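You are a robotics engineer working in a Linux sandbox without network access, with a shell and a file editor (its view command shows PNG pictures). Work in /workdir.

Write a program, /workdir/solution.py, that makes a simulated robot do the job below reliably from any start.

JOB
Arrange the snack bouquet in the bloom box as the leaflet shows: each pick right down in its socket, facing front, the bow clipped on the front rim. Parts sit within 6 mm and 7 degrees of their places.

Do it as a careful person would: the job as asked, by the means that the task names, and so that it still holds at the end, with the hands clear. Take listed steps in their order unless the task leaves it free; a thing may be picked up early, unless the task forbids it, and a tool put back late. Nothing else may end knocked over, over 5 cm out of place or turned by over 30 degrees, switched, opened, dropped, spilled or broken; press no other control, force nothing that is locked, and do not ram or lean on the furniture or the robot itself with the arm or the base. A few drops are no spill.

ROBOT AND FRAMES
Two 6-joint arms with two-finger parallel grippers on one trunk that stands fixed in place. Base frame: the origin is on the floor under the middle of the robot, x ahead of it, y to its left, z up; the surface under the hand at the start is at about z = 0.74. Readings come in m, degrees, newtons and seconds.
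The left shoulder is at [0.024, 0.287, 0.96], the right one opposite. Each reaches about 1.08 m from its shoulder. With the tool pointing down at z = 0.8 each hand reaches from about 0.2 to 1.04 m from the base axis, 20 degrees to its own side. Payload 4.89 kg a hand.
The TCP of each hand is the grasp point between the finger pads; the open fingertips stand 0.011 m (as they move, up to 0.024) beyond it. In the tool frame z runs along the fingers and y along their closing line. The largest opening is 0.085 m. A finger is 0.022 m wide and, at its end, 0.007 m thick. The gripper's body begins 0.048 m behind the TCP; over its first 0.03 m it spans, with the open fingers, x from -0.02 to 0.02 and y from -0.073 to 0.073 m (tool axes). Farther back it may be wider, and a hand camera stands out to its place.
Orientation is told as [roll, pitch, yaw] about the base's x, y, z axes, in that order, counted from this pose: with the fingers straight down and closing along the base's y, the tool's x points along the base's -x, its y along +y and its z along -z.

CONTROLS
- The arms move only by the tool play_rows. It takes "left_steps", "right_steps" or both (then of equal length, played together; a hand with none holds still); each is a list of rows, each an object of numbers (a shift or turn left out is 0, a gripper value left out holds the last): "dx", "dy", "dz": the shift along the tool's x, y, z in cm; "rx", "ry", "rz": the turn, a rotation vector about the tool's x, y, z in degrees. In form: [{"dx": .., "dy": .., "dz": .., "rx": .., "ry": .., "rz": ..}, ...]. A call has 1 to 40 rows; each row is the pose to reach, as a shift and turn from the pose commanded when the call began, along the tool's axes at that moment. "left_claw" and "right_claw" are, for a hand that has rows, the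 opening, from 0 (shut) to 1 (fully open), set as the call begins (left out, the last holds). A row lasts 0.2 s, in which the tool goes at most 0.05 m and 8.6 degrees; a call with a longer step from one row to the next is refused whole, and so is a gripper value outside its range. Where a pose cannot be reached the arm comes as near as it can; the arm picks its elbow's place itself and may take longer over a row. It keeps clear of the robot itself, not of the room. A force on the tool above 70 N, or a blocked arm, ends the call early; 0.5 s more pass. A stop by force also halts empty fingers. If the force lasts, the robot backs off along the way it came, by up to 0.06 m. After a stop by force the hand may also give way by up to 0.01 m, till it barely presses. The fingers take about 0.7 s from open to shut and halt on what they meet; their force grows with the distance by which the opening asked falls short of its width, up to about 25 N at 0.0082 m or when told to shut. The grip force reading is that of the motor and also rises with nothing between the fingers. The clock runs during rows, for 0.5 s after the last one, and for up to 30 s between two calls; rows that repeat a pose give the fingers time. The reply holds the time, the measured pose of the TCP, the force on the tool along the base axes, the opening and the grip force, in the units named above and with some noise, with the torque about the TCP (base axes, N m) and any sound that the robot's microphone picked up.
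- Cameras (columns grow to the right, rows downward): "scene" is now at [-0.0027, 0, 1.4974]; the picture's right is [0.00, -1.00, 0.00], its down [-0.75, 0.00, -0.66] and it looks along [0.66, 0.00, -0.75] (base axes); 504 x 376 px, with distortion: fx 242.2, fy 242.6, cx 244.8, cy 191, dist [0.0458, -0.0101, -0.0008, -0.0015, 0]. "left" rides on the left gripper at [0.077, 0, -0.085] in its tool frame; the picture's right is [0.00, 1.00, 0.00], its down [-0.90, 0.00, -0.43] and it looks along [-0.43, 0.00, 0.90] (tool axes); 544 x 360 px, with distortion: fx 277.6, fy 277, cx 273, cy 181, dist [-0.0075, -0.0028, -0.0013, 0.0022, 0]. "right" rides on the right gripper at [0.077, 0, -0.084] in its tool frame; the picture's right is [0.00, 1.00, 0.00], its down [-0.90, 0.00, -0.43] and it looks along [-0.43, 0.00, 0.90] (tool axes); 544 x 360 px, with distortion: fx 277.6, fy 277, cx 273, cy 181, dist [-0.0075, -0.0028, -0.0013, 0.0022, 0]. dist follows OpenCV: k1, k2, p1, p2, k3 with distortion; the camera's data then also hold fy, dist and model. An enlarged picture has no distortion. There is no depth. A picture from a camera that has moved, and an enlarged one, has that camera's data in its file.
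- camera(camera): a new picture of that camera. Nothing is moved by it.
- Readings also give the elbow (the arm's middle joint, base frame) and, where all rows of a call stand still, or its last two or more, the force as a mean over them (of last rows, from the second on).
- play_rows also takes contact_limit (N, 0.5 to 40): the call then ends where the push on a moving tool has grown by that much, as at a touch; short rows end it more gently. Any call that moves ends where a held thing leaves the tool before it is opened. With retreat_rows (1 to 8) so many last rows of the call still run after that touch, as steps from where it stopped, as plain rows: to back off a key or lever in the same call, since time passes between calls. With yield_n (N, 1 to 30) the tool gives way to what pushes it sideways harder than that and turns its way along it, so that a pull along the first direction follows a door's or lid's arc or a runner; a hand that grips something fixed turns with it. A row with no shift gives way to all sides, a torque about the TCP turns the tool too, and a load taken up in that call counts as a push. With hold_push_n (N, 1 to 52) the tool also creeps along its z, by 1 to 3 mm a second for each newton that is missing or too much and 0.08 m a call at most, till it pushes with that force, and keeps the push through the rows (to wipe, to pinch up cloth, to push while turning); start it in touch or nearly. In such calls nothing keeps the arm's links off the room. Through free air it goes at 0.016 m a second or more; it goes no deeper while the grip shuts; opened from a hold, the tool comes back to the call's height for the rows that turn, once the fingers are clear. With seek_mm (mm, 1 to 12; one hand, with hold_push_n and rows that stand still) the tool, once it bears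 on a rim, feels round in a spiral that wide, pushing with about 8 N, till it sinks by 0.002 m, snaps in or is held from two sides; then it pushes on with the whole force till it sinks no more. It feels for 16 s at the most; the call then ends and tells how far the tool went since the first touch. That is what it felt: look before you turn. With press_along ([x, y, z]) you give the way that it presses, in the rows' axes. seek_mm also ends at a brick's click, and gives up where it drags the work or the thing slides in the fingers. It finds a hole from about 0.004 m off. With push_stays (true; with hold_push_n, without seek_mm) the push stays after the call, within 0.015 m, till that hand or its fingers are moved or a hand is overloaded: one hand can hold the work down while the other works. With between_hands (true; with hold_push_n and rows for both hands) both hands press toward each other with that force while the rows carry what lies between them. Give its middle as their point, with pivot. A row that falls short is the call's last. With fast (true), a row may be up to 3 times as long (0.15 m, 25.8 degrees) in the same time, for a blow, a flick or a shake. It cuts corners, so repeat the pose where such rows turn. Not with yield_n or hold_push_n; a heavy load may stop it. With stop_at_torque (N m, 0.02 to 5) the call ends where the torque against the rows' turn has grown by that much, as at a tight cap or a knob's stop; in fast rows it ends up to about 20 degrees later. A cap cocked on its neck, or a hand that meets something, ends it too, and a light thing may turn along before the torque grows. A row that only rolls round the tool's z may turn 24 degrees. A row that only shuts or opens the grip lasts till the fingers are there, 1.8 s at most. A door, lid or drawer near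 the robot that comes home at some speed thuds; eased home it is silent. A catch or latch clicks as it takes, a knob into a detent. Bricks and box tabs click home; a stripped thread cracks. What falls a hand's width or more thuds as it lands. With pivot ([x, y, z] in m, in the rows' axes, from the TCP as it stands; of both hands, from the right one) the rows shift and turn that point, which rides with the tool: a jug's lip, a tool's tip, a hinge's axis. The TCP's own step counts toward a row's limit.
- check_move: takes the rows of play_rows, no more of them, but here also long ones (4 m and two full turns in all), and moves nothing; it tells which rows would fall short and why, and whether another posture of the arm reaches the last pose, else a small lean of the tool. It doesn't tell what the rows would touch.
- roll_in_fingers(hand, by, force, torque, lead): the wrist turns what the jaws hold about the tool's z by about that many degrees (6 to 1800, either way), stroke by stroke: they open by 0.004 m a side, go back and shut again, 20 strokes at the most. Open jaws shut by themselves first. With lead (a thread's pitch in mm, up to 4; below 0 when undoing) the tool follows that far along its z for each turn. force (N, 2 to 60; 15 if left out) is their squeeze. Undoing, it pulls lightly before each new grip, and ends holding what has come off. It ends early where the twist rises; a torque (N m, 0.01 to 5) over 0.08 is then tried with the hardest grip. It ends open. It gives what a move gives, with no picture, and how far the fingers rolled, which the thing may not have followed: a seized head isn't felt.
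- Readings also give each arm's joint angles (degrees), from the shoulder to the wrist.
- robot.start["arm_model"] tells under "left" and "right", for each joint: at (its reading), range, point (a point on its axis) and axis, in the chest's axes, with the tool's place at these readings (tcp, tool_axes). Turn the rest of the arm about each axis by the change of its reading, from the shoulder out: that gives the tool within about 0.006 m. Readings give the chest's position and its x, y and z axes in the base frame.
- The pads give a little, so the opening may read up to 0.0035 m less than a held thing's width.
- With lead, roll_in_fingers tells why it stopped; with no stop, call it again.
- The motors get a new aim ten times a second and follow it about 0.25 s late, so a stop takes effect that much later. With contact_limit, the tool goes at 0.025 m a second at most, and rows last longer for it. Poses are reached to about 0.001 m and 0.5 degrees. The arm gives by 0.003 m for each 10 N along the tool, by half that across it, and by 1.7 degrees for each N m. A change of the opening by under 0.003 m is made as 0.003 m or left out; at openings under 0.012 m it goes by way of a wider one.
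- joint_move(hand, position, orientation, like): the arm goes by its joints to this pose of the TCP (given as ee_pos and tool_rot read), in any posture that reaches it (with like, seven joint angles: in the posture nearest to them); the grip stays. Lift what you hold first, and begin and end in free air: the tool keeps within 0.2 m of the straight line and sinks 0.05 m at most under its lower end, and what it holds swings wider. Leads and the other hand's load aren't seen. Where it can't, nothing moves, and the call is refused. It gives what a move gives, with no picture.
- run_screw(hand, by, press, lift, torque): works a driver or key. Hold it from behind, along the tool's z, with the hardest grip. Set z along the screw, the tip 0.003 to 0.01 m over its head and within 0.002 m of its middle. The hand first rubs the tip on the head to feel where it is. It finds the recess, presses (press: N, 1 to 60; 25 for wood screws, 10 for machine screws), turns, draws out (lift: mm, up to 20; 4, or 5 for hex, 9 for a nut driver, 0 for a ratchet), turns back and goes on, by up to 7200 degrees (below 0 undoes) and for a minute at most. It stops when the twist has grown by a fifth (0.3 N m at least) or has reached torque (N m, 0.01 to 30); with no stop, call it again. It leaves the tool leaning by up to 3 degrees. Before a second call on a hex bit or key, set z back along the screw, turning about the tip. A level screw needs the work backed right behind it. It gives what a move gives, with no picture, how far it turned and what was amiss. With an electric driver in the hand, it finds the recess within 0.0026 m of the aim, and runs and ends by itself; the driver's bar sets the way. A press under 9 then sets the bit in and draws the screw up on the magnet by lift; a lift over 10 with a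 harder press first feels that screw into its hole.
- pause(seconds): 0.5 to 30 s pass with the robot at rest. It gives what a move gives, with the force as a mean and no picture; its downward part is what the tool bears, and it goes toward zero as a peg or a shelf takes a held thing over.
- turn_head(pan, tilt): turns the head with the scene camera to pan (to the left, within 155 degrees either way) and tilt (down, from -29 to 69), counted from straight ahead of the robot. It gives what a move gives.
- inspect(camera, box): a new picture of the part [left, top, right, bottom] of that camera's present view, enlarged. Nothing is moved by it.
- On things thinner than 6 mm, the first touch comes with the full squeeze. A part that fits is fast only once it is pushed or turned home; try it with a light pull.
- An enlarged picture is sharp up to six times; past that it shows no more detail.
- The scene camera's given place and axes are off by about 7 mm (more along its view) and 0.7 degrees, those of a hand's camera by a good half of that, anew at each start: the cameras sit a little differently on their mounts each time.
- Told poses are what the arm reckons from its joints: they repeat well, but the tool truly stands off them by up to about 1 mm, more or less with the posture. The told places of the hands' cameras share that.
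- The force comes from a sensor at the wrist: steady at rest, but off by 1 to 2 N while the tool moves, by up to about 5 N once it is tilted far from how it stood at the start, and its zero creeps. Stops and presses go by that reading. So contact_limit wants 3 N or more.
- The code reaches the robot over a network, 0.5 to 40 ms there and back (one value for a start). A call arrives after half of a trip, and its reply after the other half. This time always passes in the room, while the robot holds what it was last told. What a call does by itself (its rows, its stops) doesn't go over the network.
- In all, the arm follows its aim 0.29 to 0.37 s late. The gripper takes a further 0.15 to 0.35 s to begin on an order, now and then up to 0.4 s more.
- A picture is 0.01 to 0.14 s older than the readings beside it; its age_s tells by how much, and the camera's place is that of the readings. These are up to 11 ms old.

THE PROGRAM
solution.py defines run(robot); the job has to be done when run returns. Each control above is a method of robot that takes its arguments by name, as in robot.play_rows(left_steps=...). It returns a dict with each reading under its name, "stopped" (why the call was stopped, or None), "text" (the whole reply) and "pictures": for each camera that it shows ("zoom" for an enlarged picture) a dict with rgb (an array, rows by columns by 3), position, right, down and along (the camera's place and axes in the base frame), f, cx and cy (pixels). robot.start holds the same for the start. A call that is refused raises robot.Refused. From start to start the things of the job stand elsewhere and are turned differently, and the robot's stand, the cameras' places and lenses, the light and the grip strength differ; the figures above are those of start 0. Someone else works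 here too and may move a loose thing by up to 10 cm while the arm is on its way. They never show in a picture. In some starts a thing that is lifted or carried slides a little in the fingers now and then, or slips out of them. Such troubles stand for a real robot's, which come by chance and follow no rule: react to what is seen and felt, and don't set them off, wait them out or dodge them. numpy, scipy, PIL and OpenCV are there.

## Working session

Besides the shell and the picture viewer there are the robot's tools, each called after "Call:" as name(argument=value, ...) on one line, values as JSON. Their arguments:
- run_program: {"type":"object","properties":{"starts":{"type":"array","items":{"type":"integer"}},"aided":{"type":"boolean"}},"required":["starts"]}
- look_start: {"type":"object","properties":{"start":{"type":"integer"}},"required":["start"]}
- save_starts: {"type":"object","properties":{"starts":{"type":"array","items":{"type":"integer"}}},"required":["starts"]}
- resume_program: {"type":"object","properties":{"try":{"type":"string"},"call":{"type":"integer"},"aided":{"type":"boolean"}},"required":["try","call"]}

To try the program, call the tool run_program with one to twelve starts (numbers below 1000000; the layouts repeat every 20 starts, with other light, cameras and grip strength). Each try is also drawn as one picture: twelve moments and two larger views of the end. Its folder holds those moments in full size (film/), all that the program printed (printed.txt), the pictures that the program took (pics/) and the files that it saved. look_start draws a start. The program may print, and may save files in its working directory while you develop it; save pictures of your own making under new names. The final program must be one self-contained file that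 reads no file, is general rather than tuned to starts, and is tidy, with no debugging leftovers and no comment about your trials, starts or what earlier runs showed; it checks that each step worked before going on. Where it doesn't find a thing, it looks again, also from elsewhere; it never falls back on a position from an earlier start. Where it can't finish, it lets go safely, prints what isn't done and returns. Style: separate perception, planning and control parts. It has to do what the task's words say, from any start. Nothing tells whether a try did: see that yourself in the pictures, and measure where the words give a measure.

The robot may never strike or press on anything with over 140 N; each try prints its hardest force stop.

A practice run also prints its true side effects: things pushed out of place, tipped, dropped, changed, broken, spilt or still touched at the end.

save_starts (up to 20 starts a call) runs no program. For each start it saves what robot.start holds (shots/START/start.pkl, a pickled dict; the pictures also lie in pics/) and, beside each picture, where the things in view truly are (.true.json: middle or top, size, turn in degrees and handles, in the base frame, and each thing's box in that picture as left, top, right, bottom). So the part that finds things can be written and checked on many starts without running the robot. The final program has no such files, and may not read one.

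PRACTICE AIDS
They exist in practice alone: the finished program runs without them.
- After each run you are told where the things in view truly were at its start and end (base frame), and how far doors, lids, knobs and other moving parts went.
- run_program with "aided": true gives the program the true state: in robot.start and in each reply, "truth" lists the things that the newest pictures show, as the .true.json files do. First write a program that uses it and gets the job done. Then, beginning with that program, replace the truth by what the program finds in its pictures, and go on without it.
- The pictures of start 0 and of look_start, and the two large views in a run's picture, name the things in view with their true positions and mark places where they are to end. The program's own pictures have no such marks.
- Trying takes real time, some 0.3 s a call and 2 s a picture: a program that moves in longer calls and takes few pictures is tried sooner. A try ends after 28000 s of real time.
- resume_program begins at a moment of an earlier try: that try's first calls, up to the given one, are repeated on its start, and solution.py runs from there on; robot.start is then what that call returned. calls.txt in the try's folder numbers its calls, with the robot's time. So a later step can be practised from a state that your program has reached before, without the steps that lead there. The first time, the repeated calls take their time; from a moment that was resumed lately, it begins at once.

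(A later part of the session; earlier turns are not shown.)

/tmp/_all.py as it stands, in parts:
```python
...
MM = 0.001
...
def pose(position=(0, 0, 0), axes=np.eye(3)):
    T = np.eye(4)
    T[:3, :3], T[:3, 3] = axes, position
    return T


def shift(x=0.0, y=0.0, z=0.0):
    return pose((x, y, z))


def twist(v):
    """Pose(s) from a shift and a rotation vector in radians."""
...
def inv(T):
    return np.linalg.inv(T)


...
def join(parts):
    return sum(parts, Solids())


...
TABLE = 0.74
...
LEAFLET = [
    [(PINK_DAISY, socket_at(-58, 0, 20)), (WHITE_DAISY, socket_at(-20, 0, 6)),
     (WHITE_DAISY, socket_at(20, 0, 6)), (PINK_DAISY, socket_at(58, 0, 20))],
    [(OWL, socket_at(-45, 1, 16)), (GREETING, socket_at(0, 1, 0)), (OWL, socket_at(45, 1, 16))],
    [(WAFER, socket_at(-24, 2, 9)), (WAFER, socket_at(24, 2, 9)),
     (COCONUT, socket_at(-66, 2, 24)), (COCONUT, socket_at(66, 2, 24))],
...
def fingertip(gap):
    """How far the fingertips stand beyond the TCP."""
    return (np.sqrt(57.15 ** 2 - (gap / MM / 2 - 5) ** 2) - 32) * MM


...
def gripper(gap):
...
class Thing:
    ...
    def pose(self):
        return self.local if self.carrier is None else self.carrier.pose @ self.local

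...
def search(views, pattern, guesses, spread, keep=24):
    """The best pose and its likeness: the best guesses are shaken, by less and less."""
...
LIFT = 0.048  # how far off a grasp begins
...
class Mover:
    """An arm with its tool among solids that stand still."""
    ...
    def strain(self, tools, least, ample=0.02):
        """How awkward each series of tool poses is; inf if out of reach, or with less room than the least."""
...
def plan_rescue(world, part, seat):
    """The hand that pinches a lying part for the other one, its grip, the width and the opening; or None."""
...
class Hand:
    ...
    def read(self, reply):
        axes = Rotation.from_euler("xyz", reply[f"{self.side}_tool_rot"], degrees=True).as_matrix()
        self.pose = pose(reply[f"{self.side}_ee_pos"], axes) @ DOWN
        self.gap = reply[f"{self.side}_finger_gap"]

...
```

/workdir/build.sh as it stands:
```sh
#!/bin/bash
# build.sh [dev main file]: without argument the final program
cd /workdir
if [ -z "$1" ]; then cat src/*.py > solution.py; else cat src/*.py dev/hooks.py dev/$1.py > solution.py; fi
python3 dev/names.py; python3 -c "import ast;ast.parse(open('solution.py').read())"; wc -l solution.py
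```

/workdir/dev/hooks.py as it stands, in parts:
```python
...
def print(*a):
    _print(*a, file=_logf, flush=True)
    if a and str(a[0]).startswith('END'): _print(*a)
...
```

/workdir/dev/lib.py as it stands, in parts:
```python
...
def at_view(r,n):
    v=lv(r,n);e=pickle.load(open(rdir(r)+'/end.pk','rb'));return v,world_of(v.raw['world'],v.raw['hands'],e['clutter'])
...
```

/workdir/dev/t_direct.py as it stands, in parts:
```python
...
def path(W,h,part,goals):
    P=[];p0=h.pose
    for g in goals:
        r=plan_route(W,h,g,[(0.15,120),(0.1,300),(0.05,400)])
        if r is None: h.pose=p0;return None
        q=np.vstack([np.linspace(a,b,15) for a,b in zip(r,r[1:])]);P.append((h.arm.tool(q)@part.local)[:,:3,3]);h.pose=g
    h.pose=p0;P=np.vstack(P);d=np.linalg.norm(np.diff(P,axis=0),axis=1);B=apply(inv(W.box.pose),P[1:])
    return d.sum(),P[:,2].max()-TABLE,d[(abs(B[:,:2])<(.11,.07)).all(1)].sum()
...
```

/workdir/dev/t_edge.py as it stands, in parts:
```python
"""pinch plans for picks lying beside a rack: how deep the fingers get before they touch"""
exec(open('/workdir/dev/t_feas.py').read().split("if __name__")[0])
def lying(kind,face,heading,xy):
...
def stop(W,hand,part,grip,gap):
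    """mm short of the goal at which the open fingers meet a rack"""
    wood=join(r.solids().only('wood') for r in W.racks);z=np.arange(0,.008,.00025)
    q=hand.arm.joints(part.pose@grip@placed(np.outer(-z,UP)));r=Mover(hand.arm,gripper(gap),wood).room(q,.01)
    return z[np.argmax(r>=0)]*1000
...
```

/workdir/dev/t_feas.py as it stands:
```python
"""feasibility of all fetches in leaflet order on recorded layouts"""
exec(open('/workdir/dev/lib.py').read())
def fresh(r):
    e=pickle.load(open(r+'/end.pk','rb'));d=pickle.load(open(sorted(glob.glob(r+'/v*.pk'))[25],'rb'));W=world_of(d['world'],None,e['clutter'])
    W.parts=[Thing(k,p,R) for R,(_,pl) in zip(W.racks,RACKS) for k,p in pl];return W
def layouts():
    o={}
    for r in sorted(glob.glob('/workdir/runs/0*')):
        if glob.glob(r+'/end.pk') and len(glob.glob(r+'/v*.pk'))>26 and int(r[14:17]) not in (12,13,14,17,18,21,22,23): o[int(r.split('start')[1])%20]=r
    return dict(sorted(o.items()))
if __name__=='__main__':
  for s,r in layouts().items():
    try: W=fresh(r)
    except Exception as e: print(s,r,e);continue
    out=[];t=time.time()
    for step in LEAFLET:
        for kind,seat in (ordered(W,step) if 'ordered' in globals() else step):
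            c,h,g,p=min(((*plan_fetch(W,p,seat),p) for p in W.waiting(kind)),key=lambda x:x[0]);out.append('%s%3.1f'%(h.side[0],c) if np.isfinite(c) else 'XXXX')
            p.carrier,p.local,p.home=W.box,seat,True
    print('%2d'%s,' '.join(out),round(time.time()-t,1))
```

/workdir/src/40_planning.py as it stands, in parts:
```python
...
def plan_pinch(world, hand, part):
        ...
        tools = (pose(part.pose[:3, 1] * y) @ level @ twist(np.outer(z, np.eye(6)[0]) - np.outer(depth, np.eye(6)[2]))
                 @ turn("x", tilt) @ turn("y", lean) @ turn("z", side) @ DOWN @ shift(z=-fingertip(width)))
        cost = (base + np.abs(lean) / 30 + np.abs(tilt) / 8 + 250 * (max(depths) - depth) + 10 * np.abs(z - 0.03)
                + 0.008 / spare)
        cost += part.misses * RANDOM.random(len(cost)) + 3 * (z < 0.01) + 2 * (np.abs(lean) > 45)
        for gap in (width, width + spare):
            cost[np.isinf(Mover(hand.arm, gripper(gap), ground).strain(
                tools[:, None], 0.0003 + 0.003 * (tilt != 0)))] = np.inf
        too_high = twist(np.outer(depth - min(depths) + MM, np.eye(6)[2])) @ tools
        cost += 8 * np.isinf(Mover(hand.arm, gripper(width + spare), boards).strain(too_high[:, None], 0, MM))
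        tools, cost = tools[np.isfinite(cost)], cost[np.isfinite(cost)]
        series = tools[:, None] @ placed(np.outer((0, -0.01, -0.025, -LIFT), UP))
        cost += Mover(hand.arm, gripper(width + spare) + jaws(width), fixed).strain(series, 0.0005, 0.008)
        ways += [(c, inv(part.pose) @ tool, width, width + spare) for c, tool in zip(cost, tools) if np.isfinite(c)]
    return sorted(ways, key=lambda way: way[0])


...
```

View /workdir/v.png

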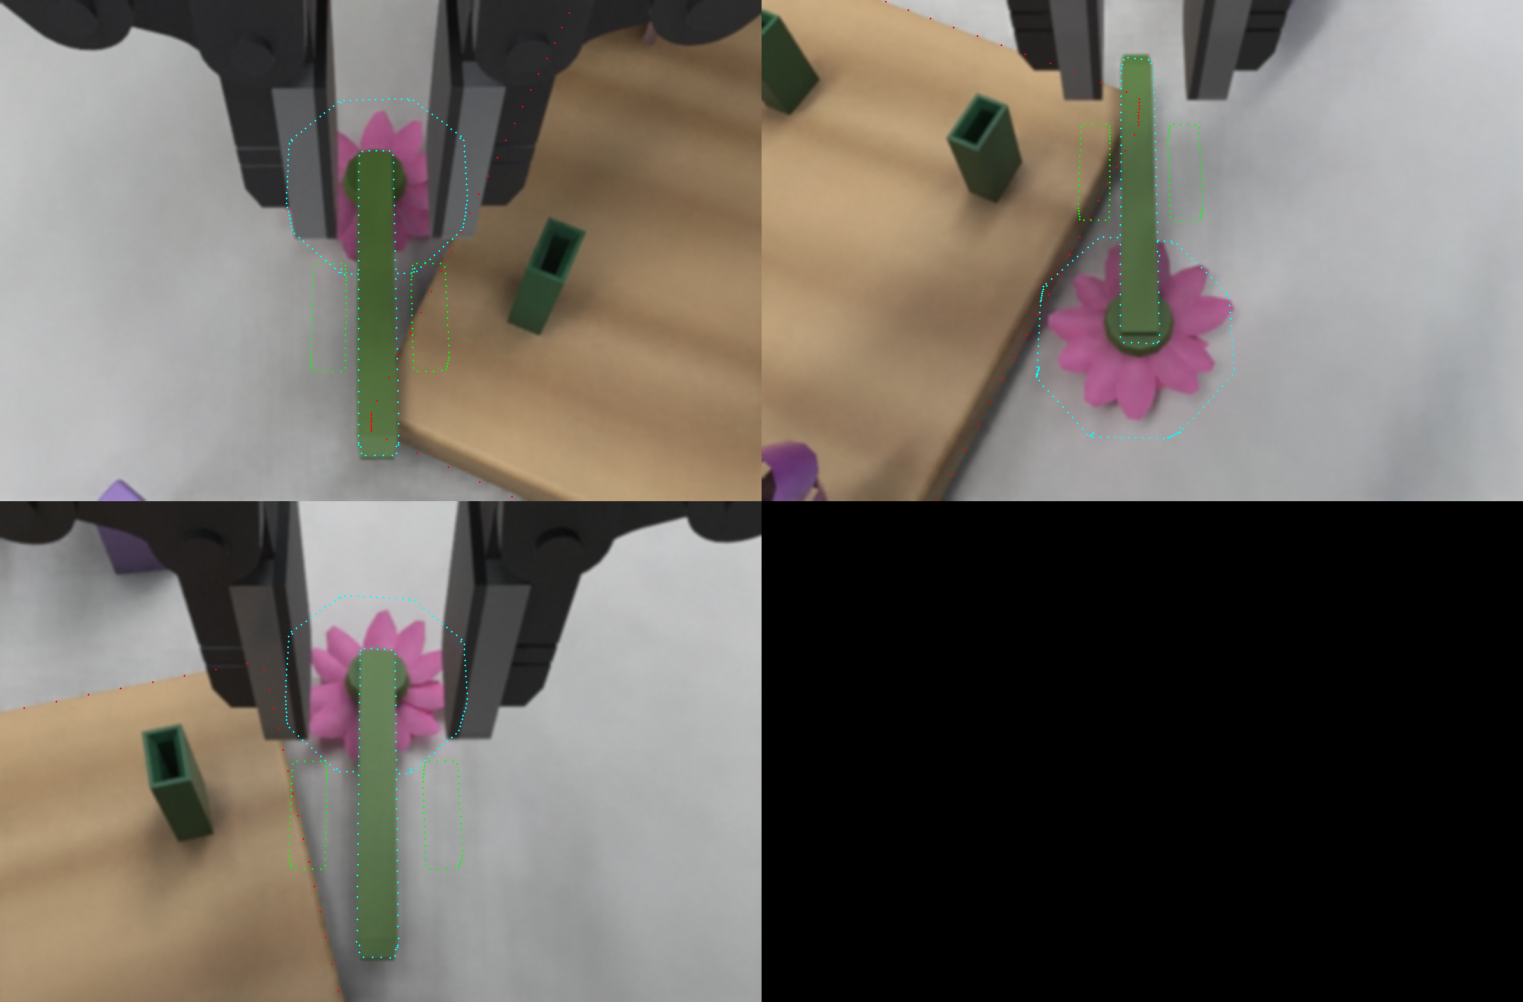

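```bash
cd /workdir && python3 - <<'EOF'
import sys; sys.path.insert(0,'/workdir/dev'); from ed import *
sub(L,'''        too_high = twist(np.outer(depth - min(depths) + MM, np.eye(6)[2])) @ tools
        cost += 8 * np.isinf(Mover(hand.arm, gripper(width + spare), boards).strain(too_high[:, None], 0, MM))
''','''        deepest = twist(np.outer(depth - max(depths), np.eye(6)[2])) @ tools  # a rack under a finger stops it short
        cost += 3 * np.isinf(Mover(hand.arm, gripper(width + spare), boards).strain(deepest[:, None], MM, 2 * MM))
''')
EOF
cat > /tmp/t2.py <<'EOF'
exec(open('/workdir/dev/t_edge.py').read().split("\nif __name")[0])
for s in (106,166,173,174):
    r='/workdir/runs/058_start%d'%s;Ls=open(r+'/log.txt').read().split('\n')
    for k in [i for i,l in enumerate(Ls) if re.search(r' pinch (pink|white|coco)',l)]:
        n=int(re.search(r'presence v(\d+)',' '.join(Ls[k:k+6]))[1]);v,W=at_view(r,n);name=re.search(r'pinch (.*) (left|right)',Ls[k])
        part=[p for p in W.parts if p.carrier is None and p.model.name==name[1]][0];h=W.hands[name[2]=='right'];g0=inv(part.pose)@h.pose@shift(z=LIFT)
        seat=[x for st in LEAFLET for k,x in st if k is part.model][0];out=[]
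        for h,g,w,o in ((h,g0,.008 if h.gap<.03 else .038,h.gap),plan_rescue(W,part,seat)):
            tip=(part.pose@g@shift(z=fingertip(w)))
            out.append('%s w%.0f o%.0f along%.0f tipz%.1f lean%.0f rackstop %.1f'%(h.side[0],w*1e3,o*1e3,(inv(part.pose)@tip)[2,3]*1e3,(tip[2,3]-TABLE)*1e3,np.degrees(np.arccos(min(1,-tip[2,2]))),max(stop(W,h,part,g,o),stop(W,h,part,g,w))))
        print(s,name[1],' -> '.join(out))
EOF
python3 /tmp/t2.py & timeout 500 python3 dev/t_edge.py 40 > /tmp/edge1.txt; wait; diff <(sed 's/leannan/lean0/;s/ | drag.*//' /tmp/edge0.txt) <(sed 's/ | drag.*//' /tmp/edge1.txt)
```

```text
106 pink daisy r w8 o15 along31 tipz10.3 lean2 rackstop 4.0 -> r w8 o15 along32 tipz10.1 lean1 rackstop 4.2
106 pink daisy r w8 o15 along26 tipz10.9 lean2 rackstop 3.5 -> r w8 o15 along32 tipz10.1 lean1 rackstop 4.2
106 pink daisy r w8 o22 along25 tipz5.6 lean0 rackstop 0.0 -> l w8 o22 along32 tipz5.2 lean0 rackstop 0.0
106 coconut l w38 o52 along77 tipz-2.0 lean0 rackstop 0.0 -> l w38 o52 along77 tipz-2.5 lean0 rackstop 0.0
166 pink daisy r w8 o15 along32 tipz10.5 lean2 rackstop 4.0 -> l w8 o15 along32 tipz10.2 lean2 rackstop 4.2
166 pink daisy r w8 o15 along14 tipz10.5 lean2 rackstop 4.0 -> r w8 o15 along26 tipz10.3 lean2 rackstop 4.2
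166 pink daisy l w8 o22 along14 tipz5.3 lean0 rackstop 0.0 -> r w8 o22 along32 tipz5.2 lean0 rackstop 0.0
166 coconut l w38 o52 along78 tipz-1.3 lean1 rackstop 0.0 -> l w38 o52 along77 tipz-1.9 lean0 rackstop 0.0
173 pink daisy r w8 o22 along32 tipz9.9 lean0 rackstop 4.0 -> l w8 o15 along38 tipz10.0 lean28 rackstop 0.0
173 pink daisy r w8 o22 along32 tipz10.6 lean1 rackstop 3.3 -> l w8 o15 along38 tipz10.0 lean28 rackstop 0.0
173 pink daisy l w8 o22 along21 tipz5.2 lean16 rackstop 0.0 -> r w8 o22 along32 tipz5.4 lean0 rackstop 0.0
173 coconut l w38 o52 along77 tipz-1.4 lean0 rackstop 0.0 -> l w38 o52 along77 tipz-1.7 lean0 rackstop 0.0
174 white daisy r w8 o15 along31 tipz19.3 lean12 rackstop 0.0 -> r w8 o15 along32 tipz19.0 lean12 rackstop 0.0
174 coconut l w38 o52 along92 tipz3.0 lean0 rackstop 0.0 -> l w38 o52 along91 tipz2.1 lean0 rackstop 0.0
4,25c4,11
< 13 money       up   none
<  3 white daisy down l w8 o22 along26 tipz4.5 lean15 rackstop 0.0
< 14 pink daisy  up   l w8 o22 along26 tipz-2.5 lean0 rackstop 0.0
< 13 coconut     down l w8 o22 along20 tipz2.5 lean0 rackstop 3.3
< 10 owl         up   r w8 o22 along32 tipz-2.5 lean0 rackstop 0.0
<  1 owl         up   r w8 o22 along32 tipz-2.5 lean0 rackstop 0.0
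< 12 owl         down r w8 o22 along26 tipz0.5 lean15 rackstop 0.0
< 16 greeting    down l w8 o22 along50 tipz-3.5 lean0 rackstop 0.0
< 10 money       down l w8 o22 along68 tipz0.5 lean15 rackstop 0.0
<  0 owl         down none
<  2 wafer       up   l w8 o22 along32 tipz0.5 lean17 rackstop 0.0
<  8 white daisy up   r w8 o22 along32 tipz-2.5 lean0 rackstop 0.0
<  4 greeting    up   none
< 12 wafer       up   l w64 o78 along88 tipz1.0 lean1 rackstop 0.0
<  1 greeting    down r w8 o22 along44 tipz-3.5 lean0 rackstop 0.0
< 12 owl         up   r w8 o22 along32 tipz-2.5 lean0 rackstop 0.0
<  0 pink daisy  down r w8 o22 along38 tipz6.5 lean0 rackstop 0.0
<  7 pink daisy  up   none
<  8 pink daisy  up   none
< 15 owl         down r w8 o22 along32 tipz-3.5 lean0 rackstop 0.0
< 11 pink daisy  down none
<  3 owl         up   r w8 o22 along32 tipz-2.5 lean0 rackstop 0.0
---
> 13 owl         down r w8 o15 along38 tipz-3.5 lean0 rackstop 0.0
>  7 white daisy down r w8 o22 along32 tipz4.5 lean0 rackstop 0.0
> 17 greeting    down r w8 o22 along32 tipz-3.5 lean0 rackstop 0.0
>  0 money       down none
> 10 money       down l w8 o22 along26 tipz-3.5 lean0 rackstop 0.0
>  0 coconut     up   r w38 o52 along91 tipz1.5 lean0 rackstop 0.0
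>  9 money       up   r w8 o15 along38 tipz-0.5 lean15 rackstop 0.0
> 17 pink daisy  up   none
27c13,19
<  3 pink daisy  down r w8 o22 along26 tipz4.5 lean15 rackstop 0.0
---
> 12 pink daisy  up   none
>  1 owl         up   none
> 19 owl         down l w8 o22 along32 tipz0.5 lean15 rackstop 0.0
>  5 wafer       up   l w64 o78 along88 tipz1.0 lean1 rackstop 0.0
> 11 white daisy up   r w8 o22 along26 tipz-0.5 lean15 rackstop 0.0
>  0 money       up   r w8 o22 along8 tipz-2.5 lean0 rackstop 0.0
> 19 money       down l w8 o22 along32 tipz0.5 lean15 rackstop 0.0
30,40c22,40
< 14 white daisy up   l w8 o22 along32 tipz-2.5 lean0 rackstop 0.0
<  0 white daisy down l w8 o22 along32 tipz4.5 lean15 rackstop 0.0
< 19 pink daisy  up   l w8 o22 along20 tipz-2.5 lean0 rackstop 0.0
< 17 money       up   l w8 o22 along32 tipz-0.5 lean15 rackstop 0.0
< 17 greeting    up   none
<  8 white daisy down r w8 o22 along38 tipz4.5 lean0 rackstop 0.0
< 13 white daisy up   l w8 o22 along20 tipz-2.5 lean0 rackstop 0.0
< 19 owl         down l w8 o22 along38 tipz-3.5 lean0 rackstop 0.0
< 10 white daisy down l w8 o22 along26 tipz4.5 lean15 rackstop 0.0
<  2 white daisy up   r w8 o22 along32 tipz-2.5 lean0 rackstop 0.0
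< 11 coconut     down l w38 o52 along91 tipz-1.5 lean0 rackstop 0.0
---
> 14 money       up   l w8 o22 along68 tipz-0.5 lean15 rackstop 0.0
>  3 greeting    down r w8 o22 along44 tipz-3.5 lean0 rackstop 0.0
> 11 money       up   l w8 o22 along32 tipz-2.5 lean0 rackstop 0.0
>  9 greeting    down r w8 o22 along50 tipz-3.5 lean0 rackstop 0.0
> 10 pink daisy  down l w8 o22 along32 tipz4.5 lean0 rackstop 0.0
> 10 owl         up   r w8 o22 along32 tipz-2.5 lean0 rackstop 0.0
>  5 money       down l w8 o22 along32 tipz-3.5 lean0 rackstop 0.0
> 10 white daisy down l w8 o22 along32 tipz4.5 lean0 rackstop 0.0
>  7 owl         down r w8 o22 along32 tipz-3.5 lean0 rackstop 0.0
> 19 wafer       down l w64 o78 along88 tipz-1.5 lean0 rackstop 0.0
> 12 wafer       down l w64 o78 along88 tipz-1.5 lean0 rackstop 0.0
> 18 white daisy up   r w8 o22 along32 tipz-2.5 lean0 rackstop 0.0
>  3 pink daisy  up   l w8 o22 along32 tipz-2.5 lean0 rackstop 0.0
> 10 white daisy down l w8 o22 along32 tipz4.5 lean0 rackstop 0.0
> 15 money       down r w8 o22 along32 tipz-3.5 lean0 rackstop 0.0
> 11 wafer       down l w64 o78 along102 tipz-1.5 lean0 rackstop 0.0
> 18 coconut     down l w38 o52 along77 tipz1.5 lean15 rackstop 0.0
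>  3 wafer       up   none
>  9 coconut     down l w38 o52 along77 tipz-1.5 lean0 rackstop 0.0
```

```bash
cd /workdir && ./build.sh && diff dev/solution_run055.py solution.py; awk 'length>120' solution.py | wc -l; cp solution.py dev/solution_run059.py; cp -r src dev/src_run059
```

```text
2283 solution.py
1276c1276
<     body = (gripper(hand.gap + 0.016) + world.cargo(hand)).corners()
---
>     body = (gripper(hand.gap + 0.016).grown(0.0015) + world.cargo(hand)).corners()
1328c1328,1329
<     ground = (TABLETOP + join(rack.solids().only("wood") for rack in world.racks)).at(shift(z=-0.0045))  # is felt for
---
>     boards = join(rack.solids().only("wood") for rack in world.racks)
>     ground = (TABLETOP + boards).at(shift(z=-0.0045))  # is felt for
1351a1353,1354
>         deepest = twist(np.outer(depth - max(depths), np.eye(6)[2])) @ tools  # a rack under a finger stops it short
>         cost += 3 * np.isinf(Mover(hand.arm, gripper(width + spare), boards).strain(deepest[:, None], MM, 2 * MM))
1895,1896c1898,1905
<         """From a little way off, close the fingers on a part; if they touch what it lies on, they first get clear."""
<         goal = part.pose @ grip
---
>         """From a little way off, close the fingers on a part.
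> 
>         They get longer as they close, and are not to scrape over what the part lies on. So they first draw back from a
>         touch; for a pinch they feel for one, and shut right up only once they have met the part.
>         """
>         goal, least = part.pose @ grip, max(width - 0.008, EMPTY)
>         narrow = width - 0.01 if pinched and width > 0.02 else width
>         growth = shift(z=fingertip(narrow) - fingertip(hand.gap) + MM)
1898,1899c1907,1908
<         if hand.feel(goal, 2 * MM):
<             if apart(hand.pose, goal)[0] > 0.008:
---
>         if hand.feel(goal @ growth if pinched else goal, 2 * MM) or pinched:
>             if apart(hand.pose, goal)[0] > 0.009:
1901,1903c1910,1915
<             hand.line(hand.pose @ shift(z=fingertip(hand.gap) - fingertip(width) - MM))
<         hand.fingers(0)
<         if not max(width - 0.008, EMPTY) < hand.gap < width + 0.009:
---
>             hand.line(hand.pose @ inv(growth))
>         if narrow < width:
>             hand.fingers(narrow)
>         if hand.gap > least:
>             hand.fingers(0)
>         if not least < hand.gap < width + 0.009:
1961,1963c1973,1974
<             if rescue:
<                 return self.pinch(part, *rescue)
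<             drag = None if min(cost, abs(cost - DETOUR)) + 3 * part.misses < 14 else plan_drag(world, part)
---
>             awkward = part.misses % 3 == 2 if rescue else min(cost, abs(cost - DETOUR)) + 3 * part.misses >= 14
>             drag = plan_drag(world, part) if awkward else None
1965a1977,1978
>             elif rescue:
>                 return self.pinch(part, *rescue)
0
```

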